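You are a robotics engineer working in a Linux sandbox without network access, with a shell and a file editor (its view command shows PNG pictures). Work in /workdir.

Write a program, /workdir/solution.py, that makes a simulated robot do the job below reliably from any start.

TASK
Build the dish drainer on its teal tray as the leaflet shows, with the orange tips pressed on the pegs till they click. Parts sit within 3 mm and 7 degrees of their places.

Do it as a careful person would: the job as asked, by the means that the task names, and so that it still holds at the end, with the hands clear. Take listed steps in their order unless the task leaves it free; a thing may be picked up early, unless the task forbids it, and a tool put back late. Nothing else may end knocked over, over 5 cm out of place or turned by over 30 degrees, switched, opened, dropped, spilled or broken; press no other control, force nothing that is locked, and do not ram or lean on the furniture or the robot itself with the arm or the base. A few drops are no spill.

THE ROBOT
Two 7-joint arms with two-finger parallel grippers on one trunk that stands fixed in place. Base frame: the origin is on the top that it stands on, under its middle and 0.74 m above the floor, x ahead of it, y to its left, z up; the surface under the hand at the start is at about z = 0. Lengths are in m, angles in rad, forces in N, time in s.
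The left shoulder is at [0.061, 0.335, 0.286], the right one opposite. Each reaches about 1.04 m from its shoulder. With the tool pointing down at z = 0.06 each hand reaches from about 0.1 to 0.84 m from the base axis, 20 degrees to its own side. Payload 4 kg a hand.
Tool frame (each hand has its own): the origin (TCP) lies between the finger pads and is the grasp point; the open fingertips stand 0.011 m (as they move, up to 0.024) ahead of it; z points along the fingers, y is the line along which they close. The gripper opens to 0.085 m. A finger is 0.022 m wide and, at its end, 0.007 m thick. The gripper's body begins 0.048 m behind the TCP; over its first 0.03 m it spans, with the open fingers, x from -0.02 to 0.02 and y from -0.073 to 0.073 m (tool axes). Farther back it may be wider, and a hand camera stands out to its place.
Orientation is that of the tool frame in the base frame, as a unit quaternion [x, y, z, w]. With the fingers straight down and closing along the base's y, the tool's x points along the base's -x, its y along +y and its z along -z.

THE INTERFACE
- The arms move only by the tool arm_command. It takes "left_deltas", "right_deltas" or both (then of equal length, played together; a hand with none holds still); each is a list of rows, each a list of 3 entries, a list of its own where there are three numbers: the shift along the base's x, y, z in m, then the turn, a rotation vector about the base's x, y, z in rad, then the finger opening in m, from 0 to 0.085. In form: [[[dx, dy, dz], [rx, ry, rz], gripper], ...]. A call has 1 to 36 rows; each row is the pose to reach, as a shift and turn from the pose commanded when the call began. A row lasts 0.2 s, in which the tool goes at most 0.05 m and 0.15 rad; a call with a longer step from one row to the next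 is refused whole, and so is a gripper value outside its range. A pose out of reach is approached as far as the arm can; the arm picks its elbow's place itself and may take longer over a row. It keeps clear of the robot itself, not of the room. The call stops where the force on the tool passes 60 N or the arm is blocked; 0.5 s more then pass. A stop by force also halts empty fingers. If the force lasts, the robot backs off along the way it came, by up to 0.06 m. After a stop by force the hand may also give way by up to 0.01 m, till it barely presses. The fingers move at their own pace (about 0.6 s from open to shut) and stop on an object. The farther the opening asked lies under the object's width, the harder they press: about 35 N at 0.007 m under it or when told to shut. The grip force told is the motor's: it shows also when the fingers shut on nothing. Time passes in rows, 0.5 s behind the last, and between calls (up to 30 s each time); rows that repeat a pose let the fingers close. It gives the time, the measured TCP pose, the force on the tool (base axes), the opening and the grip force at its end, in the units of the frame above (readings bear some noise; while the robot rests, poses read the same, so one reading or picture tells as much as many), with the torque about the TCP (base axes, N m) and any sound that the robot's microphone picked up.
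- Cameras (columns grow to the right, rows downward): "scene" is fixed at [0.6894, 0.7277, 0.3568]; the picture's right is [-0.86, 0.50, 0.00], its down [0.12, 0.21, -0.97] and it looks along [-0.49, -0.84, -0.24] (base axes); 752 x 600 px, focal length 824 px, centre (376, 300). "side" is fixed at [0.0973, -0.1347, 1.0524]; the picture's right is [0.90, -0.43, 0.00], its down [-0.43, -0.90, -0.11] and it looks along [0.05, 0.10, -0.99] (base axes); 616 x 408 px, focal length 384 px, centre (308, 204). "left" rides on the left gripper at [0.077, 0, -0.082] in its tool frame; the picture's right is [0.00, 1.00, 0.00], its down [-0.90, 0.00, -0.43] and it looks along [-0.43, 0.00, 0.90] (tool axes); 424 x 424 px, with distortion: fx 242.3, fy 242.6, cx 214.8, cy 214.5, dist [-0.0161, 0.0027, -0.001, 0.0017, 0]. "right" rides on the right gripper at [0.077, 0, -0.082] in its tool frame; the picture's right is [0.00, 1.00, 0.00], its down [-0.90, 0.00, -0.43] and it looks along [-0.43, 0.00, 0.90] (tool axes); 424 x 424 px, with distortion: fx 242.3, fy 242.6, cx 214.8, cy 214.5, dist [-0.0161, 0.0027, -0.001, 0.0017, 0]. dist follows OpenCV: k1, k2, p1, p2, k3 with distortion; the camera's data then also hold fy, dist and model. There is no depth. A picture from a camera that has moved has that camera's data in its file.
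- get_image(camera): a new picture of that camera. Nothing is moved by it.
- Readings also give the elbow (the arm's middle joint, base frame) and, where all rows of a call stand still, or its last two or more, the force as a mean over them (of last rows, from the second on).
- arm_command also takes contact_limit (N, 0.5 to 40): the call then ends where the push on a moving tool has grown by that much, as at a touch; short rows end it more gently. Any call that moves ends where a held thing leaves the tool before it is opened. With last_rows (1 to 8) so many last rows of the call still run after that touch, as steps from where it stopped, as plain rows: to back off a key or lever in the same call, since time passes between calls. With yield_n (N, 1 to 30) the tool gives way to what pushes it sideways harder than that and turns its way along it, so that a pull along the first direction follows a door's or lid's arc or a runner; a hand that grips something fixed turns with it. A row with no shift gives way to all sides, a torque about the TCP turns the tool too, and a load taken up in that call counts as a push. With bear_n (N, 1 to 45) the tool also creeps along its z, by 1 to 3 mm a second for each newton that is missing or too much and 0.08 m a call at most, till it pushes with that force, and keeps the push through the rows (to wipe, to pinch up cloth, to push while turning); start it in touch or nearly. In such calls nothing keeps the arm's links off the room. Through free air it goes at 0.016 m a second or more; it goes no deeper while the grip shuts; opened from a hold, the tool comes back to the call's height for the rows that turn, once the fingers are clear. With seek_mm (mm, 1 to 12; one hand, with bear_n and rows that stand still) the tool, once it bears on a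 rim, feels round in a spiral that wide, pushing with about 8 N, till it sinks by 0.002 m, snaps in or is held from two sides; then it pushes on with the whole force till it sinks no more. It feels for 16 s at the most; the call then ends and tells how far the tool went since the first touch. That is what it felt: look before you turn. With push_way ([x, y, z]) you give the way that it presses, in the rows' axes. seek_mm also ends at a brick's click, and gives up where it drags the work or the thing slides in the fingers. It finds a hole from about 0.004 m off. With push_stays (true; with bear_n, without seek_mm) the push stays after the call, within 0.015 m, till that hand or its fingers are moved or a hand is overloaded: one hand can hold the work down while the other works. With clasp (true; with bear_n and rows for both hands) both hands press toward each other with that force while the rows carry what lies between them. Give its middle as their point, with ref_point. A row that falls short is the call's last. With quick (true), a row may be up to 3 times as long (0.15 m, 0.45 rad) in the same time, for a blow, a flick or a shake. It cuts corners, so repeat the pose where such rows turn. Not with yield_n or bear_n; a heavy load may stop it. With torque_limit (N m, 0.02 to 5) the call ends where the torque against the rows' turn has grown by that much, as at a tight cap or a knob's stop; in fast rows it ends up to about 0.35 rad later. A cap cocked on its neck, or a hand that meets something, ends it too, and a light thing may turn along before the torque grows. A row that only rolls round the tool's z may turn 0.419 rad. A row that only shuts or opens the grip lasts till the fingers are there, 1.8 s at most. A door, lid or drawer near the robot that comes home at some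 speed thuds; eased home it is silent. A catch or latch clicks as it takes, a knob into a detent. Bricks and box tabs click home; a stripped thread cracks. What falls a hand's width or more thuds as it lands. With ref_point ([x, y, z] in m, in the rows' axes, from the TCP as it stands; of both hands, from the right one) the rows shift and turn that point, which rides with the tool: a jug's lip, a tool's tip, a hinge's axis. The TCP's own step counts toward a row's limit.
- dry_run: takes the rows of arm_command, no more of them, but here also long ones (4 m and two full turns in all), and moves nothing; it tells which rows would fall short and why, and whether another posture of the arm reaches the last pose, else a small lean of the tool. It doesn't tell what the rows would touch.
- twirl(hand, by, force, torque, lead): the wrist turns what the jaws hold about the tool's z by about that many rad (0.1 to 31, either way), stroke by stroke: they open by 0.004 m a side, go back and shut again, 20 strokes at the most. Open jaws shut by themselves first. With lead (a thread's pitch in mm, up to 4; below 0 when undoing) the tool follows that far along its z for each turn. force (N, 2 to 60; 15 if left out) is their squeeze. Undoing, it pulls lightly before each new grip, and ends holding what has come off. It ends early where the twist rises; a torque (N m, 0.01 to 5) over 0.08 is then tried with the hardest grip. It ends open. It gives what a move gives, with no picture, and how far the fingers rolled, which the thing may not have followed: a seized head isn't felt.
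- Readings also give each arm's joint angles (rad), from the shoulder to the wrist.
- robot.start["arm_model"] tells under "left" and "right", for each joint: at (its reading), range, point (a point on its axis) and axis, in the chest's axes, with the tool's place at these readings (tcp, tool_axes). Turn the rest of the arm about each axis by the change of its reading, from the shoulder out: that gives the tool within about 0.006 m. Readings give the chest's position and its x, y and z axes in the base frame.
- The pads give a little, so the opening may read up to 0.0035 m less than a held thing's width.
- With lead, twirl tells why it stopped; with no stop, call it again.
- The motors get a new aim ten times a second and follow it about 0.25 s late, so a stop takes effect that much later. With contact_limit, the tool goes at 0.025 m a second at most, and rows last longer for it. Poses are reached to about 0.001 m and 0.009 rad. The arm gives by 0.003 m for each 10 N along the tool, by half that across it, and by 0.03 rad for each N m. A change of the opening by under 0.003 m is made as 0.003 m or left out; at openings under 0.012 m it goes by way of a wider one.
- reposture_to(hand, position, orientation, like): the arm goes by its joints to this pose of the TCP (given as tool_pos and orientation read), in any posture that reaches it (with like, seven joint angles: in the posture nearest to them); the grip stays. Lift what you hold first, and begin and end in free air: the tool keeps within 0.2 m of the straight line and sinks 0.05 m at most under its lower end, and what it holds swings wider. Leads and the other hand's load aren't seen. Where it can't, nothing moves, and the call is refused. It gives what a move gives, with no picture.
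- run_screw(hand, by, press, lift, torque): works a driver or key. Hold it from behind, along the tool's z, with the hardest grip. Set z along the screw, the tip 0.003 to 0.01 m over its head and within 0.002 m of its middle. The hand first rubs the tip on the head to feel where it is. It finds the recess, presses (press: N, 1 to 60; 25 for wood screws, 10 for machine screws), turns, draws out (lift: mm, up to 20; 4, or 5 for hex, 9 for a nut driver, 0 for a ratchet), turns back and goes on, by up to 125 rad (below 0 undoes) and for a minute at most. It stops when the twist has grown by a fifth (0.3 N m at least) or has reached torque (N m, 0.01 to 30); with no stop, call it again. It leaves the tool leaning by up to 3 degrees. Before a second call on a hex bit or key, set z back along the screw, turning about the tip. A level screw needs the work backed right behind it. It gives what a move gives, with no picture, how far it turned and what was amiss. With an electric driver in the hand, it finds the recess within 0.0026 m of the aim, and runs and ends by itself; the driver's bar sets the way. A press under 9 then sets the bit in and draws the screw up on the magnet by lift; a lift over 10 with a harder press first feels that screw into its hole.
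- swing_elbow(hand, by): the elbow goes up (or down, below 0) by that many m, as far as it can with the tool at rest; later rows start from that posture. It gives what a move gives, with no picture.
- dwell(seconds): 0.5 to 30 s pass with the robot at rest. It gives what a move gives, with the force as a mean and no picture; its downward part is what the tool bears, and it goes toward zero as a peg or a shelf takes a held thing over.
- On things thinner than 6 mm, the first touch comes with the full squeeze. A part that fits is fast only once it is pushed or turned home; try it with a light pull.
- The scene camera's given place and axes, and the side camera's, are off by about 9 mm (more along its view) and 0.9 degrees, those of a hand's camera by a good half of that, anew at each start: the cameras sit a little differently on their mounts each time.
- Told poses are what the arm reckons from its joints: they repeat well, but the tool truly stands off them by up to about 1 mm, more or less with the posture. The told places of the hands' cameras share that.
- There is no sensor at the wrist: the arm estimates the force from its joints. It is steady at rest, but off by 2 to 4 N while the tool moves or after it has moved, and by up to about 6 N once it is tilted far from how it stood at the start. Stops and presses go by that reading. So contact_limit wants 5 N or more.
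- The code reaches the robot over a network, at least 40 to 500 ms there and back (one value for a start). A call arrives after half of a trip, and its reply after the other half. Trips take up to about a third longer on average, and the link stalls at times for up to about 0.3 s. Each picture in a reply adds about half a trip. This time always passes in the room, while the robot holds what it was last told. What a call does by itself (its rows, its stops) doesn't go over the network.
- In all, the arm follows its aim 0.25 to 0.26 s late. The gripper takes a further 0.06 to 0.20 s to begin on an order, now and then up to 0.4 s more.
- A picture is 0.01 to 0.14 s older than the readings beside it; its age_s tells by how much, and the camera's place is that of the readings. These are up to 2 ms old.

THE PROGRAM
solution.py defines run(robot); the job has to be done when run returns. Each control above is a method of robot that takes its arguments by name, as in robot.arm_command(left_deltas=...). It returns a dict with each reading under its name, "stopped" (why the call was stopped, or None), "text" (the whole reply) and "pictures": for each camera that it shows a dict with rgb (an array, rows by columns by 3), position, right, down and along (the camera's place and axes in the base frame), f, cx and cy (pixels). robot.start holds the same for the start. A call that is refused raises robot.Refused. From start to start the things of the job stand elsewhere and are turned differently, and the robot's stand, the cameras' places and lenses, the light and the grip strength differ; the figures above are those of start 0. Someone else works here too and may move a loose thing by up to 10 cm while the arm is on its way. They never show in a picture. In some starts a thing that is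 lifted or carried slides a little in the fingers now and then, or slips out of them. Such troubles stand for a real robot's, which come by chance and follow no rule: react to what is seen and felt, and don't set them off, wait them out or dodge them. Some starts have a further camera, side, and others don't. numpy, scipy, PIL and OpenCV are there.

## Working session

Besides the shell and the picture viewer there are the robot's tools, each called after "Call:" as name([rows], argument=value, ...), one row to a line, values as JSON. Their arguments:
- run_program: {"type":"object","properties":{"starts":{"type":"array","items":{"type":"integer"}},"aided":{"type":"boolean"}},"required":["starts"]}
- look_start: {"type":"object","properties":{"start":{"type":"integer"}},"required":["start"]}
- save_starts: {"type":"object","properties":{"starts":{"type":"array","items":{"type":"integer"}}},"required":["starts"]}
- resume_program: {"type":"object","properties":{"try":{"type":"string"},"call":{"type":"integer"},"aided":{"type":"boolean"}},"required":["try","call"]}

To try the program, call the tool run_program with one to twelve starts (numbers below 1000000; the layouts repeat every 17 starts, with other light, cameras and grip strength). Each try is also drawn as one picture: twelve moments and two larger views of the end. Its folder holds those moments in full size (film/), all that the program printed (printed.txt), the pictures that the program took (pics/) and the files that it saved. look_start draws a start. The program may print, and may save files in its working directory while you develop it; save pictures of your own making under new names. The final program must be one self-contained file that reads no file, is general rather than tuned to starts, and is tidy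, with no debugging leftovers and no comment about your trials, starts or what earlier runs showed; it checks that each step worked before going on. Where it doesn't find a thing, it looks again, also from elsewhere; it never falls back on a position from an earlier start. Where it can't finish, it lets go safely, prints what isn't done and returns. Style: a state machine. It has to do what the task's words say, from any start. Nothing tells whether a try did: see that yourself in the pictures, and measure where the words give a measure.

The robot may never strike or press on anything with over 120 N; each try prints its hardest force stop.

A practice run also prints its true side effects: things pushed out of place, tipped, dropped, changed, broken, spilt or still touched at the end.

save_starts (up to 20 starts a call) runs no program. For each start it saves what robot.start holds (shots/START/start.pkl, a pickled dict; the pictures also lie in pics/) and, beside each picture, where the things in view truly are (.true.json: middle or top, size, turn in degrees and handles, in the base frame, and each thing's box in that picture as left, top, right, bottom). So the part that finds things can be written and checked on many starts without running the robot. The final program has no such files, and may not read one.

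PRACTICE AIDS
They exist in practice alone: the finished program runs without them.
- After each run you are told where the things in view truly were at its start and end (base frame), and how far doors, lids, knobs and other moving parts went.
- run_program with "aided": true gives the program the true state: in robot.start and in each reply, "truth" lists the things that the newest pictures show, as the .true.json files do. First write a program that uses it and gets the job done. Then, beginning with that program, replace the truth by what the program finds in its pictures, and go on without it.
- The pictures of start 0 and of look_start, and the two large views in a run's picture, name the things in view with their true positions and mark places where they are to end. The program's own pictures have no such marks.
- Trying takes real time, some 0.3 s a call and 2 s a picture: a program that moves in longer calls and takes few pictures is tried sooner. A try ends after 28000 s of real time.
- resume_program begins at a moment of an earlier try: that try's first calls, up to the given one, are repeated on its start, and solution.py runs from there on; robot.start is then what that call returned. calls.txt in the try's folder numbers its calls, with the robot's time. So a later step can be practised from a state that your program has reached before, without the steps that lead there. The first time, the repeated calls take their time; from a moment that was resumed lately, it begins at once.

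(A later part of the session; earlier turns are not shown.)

View /workdir/v/a.png

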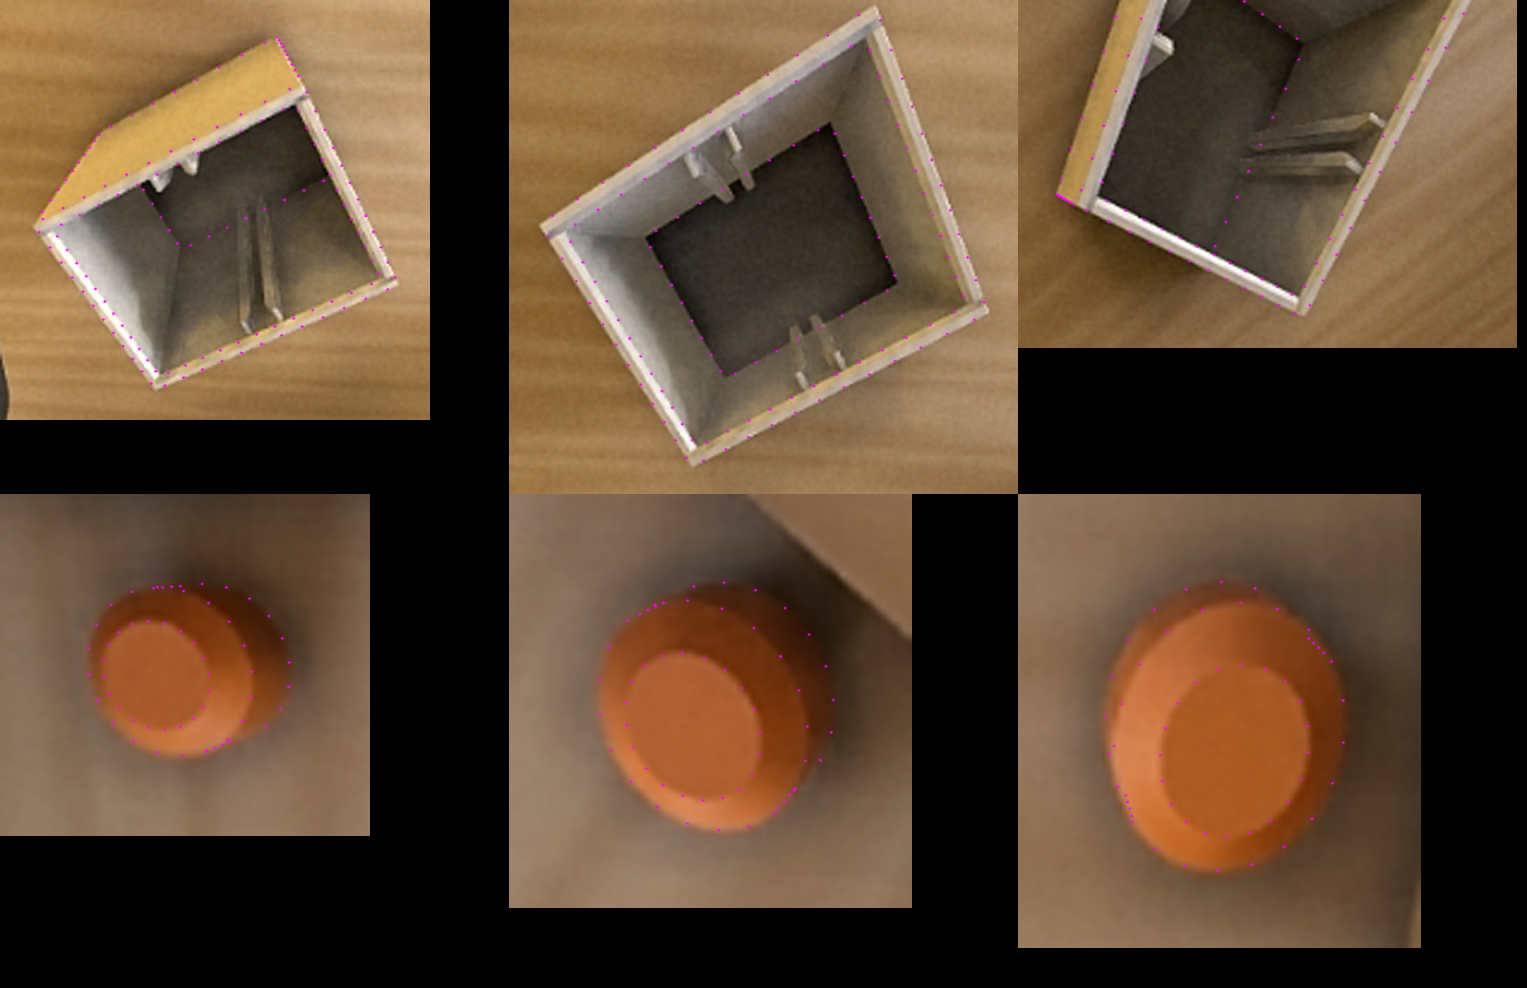

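View /workdir/v/b.png

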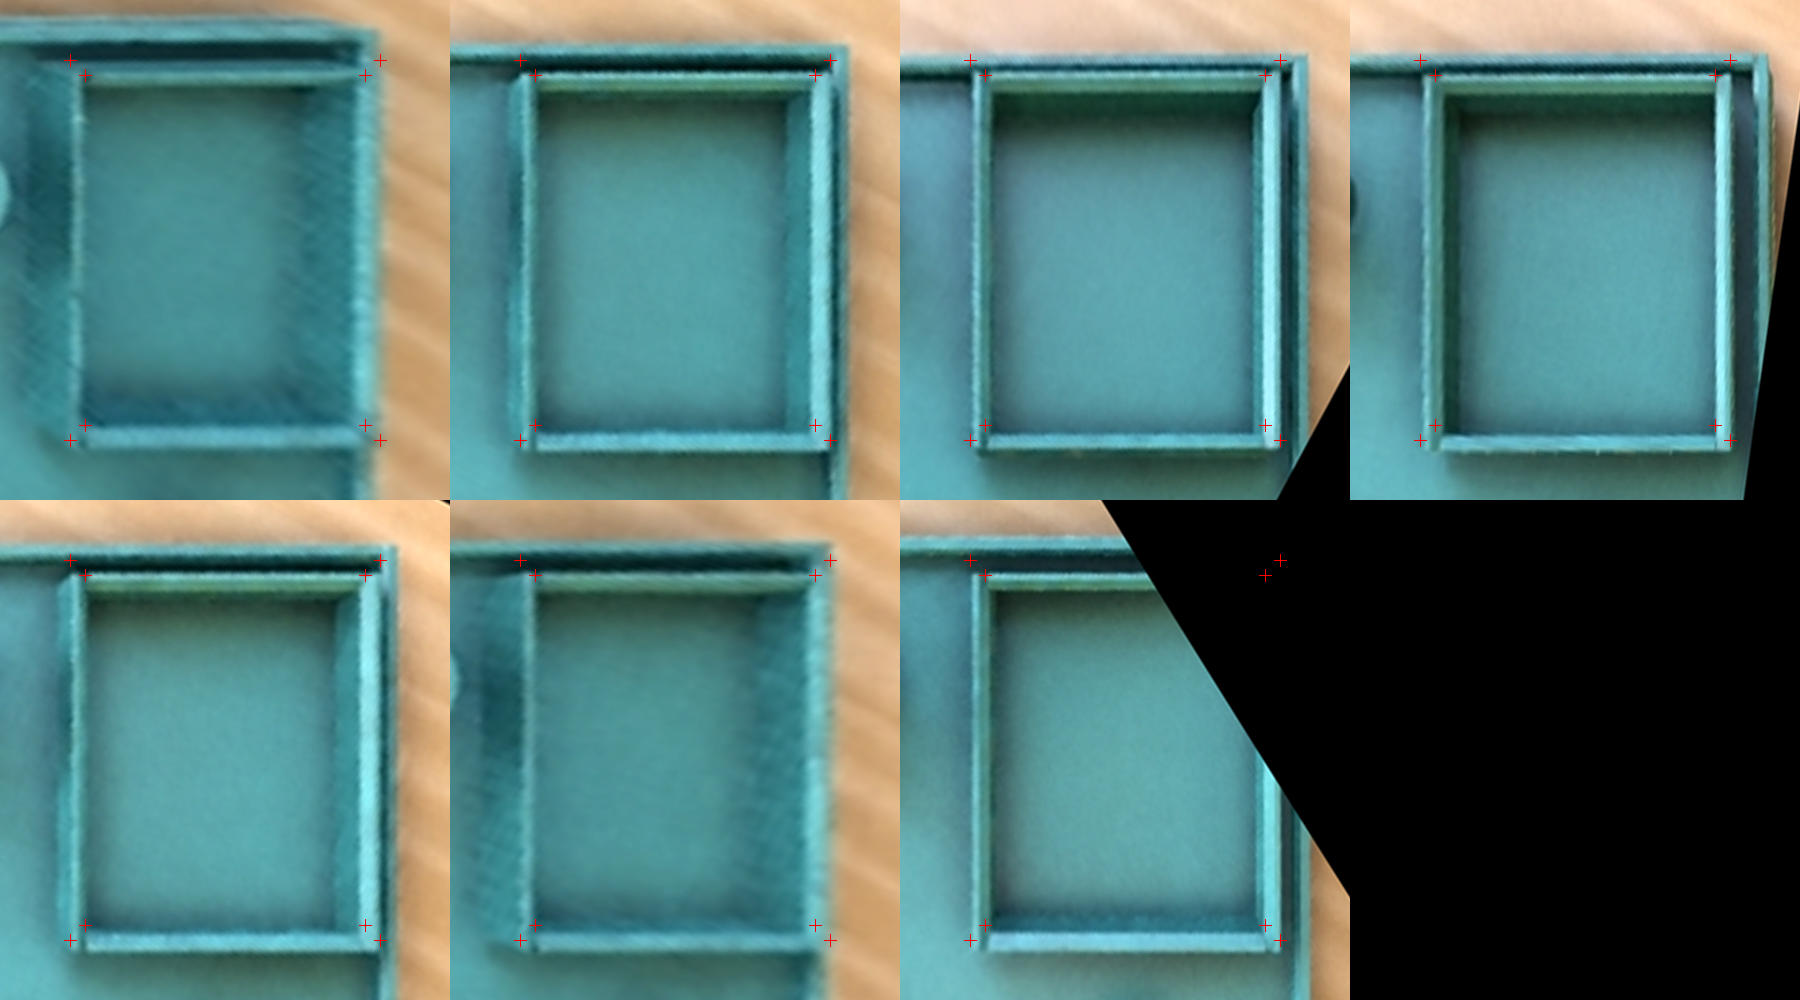

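```bash
cd /workdir; ls; ls src runs; cat src/a_geom.py; cat src/c_arm.py
```

```text
b1.py
b2.py
cal0.npy
dev.py
geo.py
kin.py
lib.py
m_p2.py
m_parts.py
m_tray.py
meas.py
mont.py
p_tray.pkl
pics
runs
shots
solution.py
src
start0
summ.py
v
runs:
002_start0
003_start0
004_start0
005_start6

src:
a_geom.py
c_arm.py
import math
from dataclasses import dataclass, field

import cv2
import numpy as np
from scipy.spatial.transform import Rotation

MM = 0.001
DEG = math.pi / 180
HANDS = ("left", "right")


# ---------------------------------------------------------------- poses

def shift(x=0.0, y=0.0, z=0.0):
    """4x4 translations; the arguments broadcast."""
    xyz = np.stack(np.broadcast_arrays(x, y, z), -1)
    pose = np.tile(np.eye(4), xyz.shape[:-1] + (1, 1))
    pose[..., :3, 3] = xyz
    return pose


def turn(axis, angle):
    """4x4 rotations about the axis "x", "y" or "z"."""
    i, j = {"x": (1, 2), "y": (2, 0), "z": (0, 1)}[axis]
    pose = np.tile(np.eye(4), np.shape(angle) + (1, 1))
    pose[..., i, i] = pose[..., j, j] = np.cos(angle)
    pose[..., j, i] = np.sin(angle)
    pose[..., i, j] = -np.sin(angle)
    return pose


def frame(position, rotation):
    pose = np.eye(4)
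    pose[:3, :3], pose[:3, 3] = rotation, position
    return pose


def inverse(pose):
    return np.linalg.inv(pose)


def moved(pose, points):
    """Points (n, 3) taken through one pose or a stack of poses."""
    return points @ np.swapaxes(pose[..., :3, :3], -1, -2) + pose[..., None, :3, 3]


def nudged(pose, step):
    """Poses shifted by step[:3] and turned about their own origin by step[3:], in base axes."""
    step = np.asarray(step, float)
    result = np.tile(pose, step.shape[:-1] + (1, 1))
    result[..., :3, :3] = Rotation.from_rotvec(step[..., 3:]).as_matrix() @ pose[:3, :3]
    result[..., :3, 3] += step[..., :3]
    return result


def difference(to, start):
    """The step for which nudged(start, step) is `to`."""
    spin = Rotation.from_matrix(to[:3, :3] @ start[:3, :3].T).as_rotvec()
    return np.r_[to[:3, 3] - start[:3, 3], spin]


def gap(a, b):
    """Distance and angle between two poses."""
    step = difference(a, b)
    return np.linalg.norm(step[:3]), np.linalg.norm(step[3:])


def unit(vectors):
    return vectors / np.maximum(np.linalg.norm(vectors, axis=-1, keepdims=True), 1e-12)


def grid(*axes):
    """All combinations of the values on the axes, one array for each axis."""
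    return [a.ravel() for a in np.meshgrid(*axes, indexing="ij")]


TOOL_DOWN = turn("y", math.pi)


# ---------------------------------------------------------------- the arms

SHOULDER = {"left": np.array([0.06, 0.33, 0.286]), "right": np.array([0.06, -0.33, 0.286])}
UPPER_ARM, FOREARM, WRIST_TO_TOOL = 0.4208, 0.3143, 0.3095
# Postures keep the elbow on top: azimuth, shoulder, elbow, forearm roll, wrist bend, wrist roll.
POSTURE_LOW = np.array([-2.6, -0.7, 0.45, -1.4, 0.35, -2.7])
POSTURE_HIGH = np.array([2.6, 1.6, 2.47, 1.4, 1.9, 2.7])
CAMERA_ON_TOOL = shift(0.077, 0, -0.082) @ turn("y", -25.4 * DEG) @ turn("z", 90 * DEG)


def posture_for(hand, tool):
    """Inverse kinematics for one tool pose or a stack of them."""
    wrist = tool[..., :3, 3] - WRIST_TO_TOOL * tool[..., :3, 2] - SHOULDER[hand]
    span = np.linalg.norm(wrist, axis=-1)
    cosine = (span ** 2 - UPPER_ARM ** 2 - FOREARM ** 2) / (2 * UPPER_ARM * FOREARM)
    elbow = np.arccos(np.clip(cosine, -1, 1))
    azimuth = np.arctan2(wrist[..., 1], wrist[..., 0])
    shoulder = np.arccos(wrist[..., 2] / span) - np.arctan2(
        FOREARM * np.sin(elbow), UPPER_ARM + FOREARM * np.cos(elbow))
    m = turn("y", -shoulder - elbow) @ turn("z", -azimuth) @ tool @ turn("z", math.pi)
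    return np.stack([azimuth, shoulder, elbow, np.arctan2(m[..., 1, 2], m[..., 0, 2]),
                     np.arccos(np.clip(m[..., 2, 2], -1, 1)), np.arctan2(m[..., 2, 1], -m[..., 2, 0])], -1)


def tool_for(hand, posture):
    """Forward kinematics for one posture or a stack of them."""
    azimuth, shoulder, elbow, roll, bend, wrist = np.moveaxis(posture, -1, 0)
    return (shift(*SHOULDER[hand]) @ turn("z", azimuth) @ turn("y", shoulder) @ shift(z=UPPER_ARM)
            @ turn("y", elbow) @ shift(z=FOREARM) @ turn("z", roll) @ turn("y", bend)
            @ turn("z", wrist + math.pi) @ shift(z=WRIST_TO_TOOL))


def joint_room(hand, tool):
    """How far (rad) the tightest joint stays from its limit; below 0 is out of reach."""
    posture = posture_for(hand, tool)
    return np.minimum(posture - POSTURE_LOW, POSTURE_HIGH - posture).min(-1)


def joint_angles(hand, posture):
    """The seven joint readings that belong to a posture."""
    side = 1 if hand == "left" else -1
    azimuth, shoulder, elbow, roll, bend, wrist = posture
    return [-side * azimuth, shoulder, 0.0, elbow, side * roll, bend, side * wrist]


def straight(start, end, stride=0.04, swing=0.13):
    """Row poses along the straight line from start to end."""
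    distance, angle = gap(end, start)
    count = max(1, math.ceil(max(distance / stride, angle / swing)))
    return list(nudged(start, np.outer(np.arange(1, count + 1) / count, difference(end, start))))


def sweep(hand, start, end):
    """Row poses from start to end that change the posture evenly, and so stay in reach."""
    first, last = posture_for(hand, start), posture_for(hand, end)
    share = np.linspace(0, 1, 41)
    fine = tool_for(hand, first + np.outer(share, last - first))
    lengths = np.linalg.norm(np.diff(fine[:, :3, 3], axis=0), axis=1)
    angles = Rotation.from_matrix(fine[1:, :3, :3] @ np.swapaxes(fine[:-1, :3, :3], 1, 2)).magnitude()
    rows = np.r_[0, np.cumsum(np.maximum(lengths / 0.04, angles / 0.135) + 1e-9)]
    share = np.interp(np.linspace(0, rows[-1], math.ceil(rows[-1]) + 1)[1:], rows, share)
    return list(tool_for(hand, first + np.outer(share, last - first)))
```

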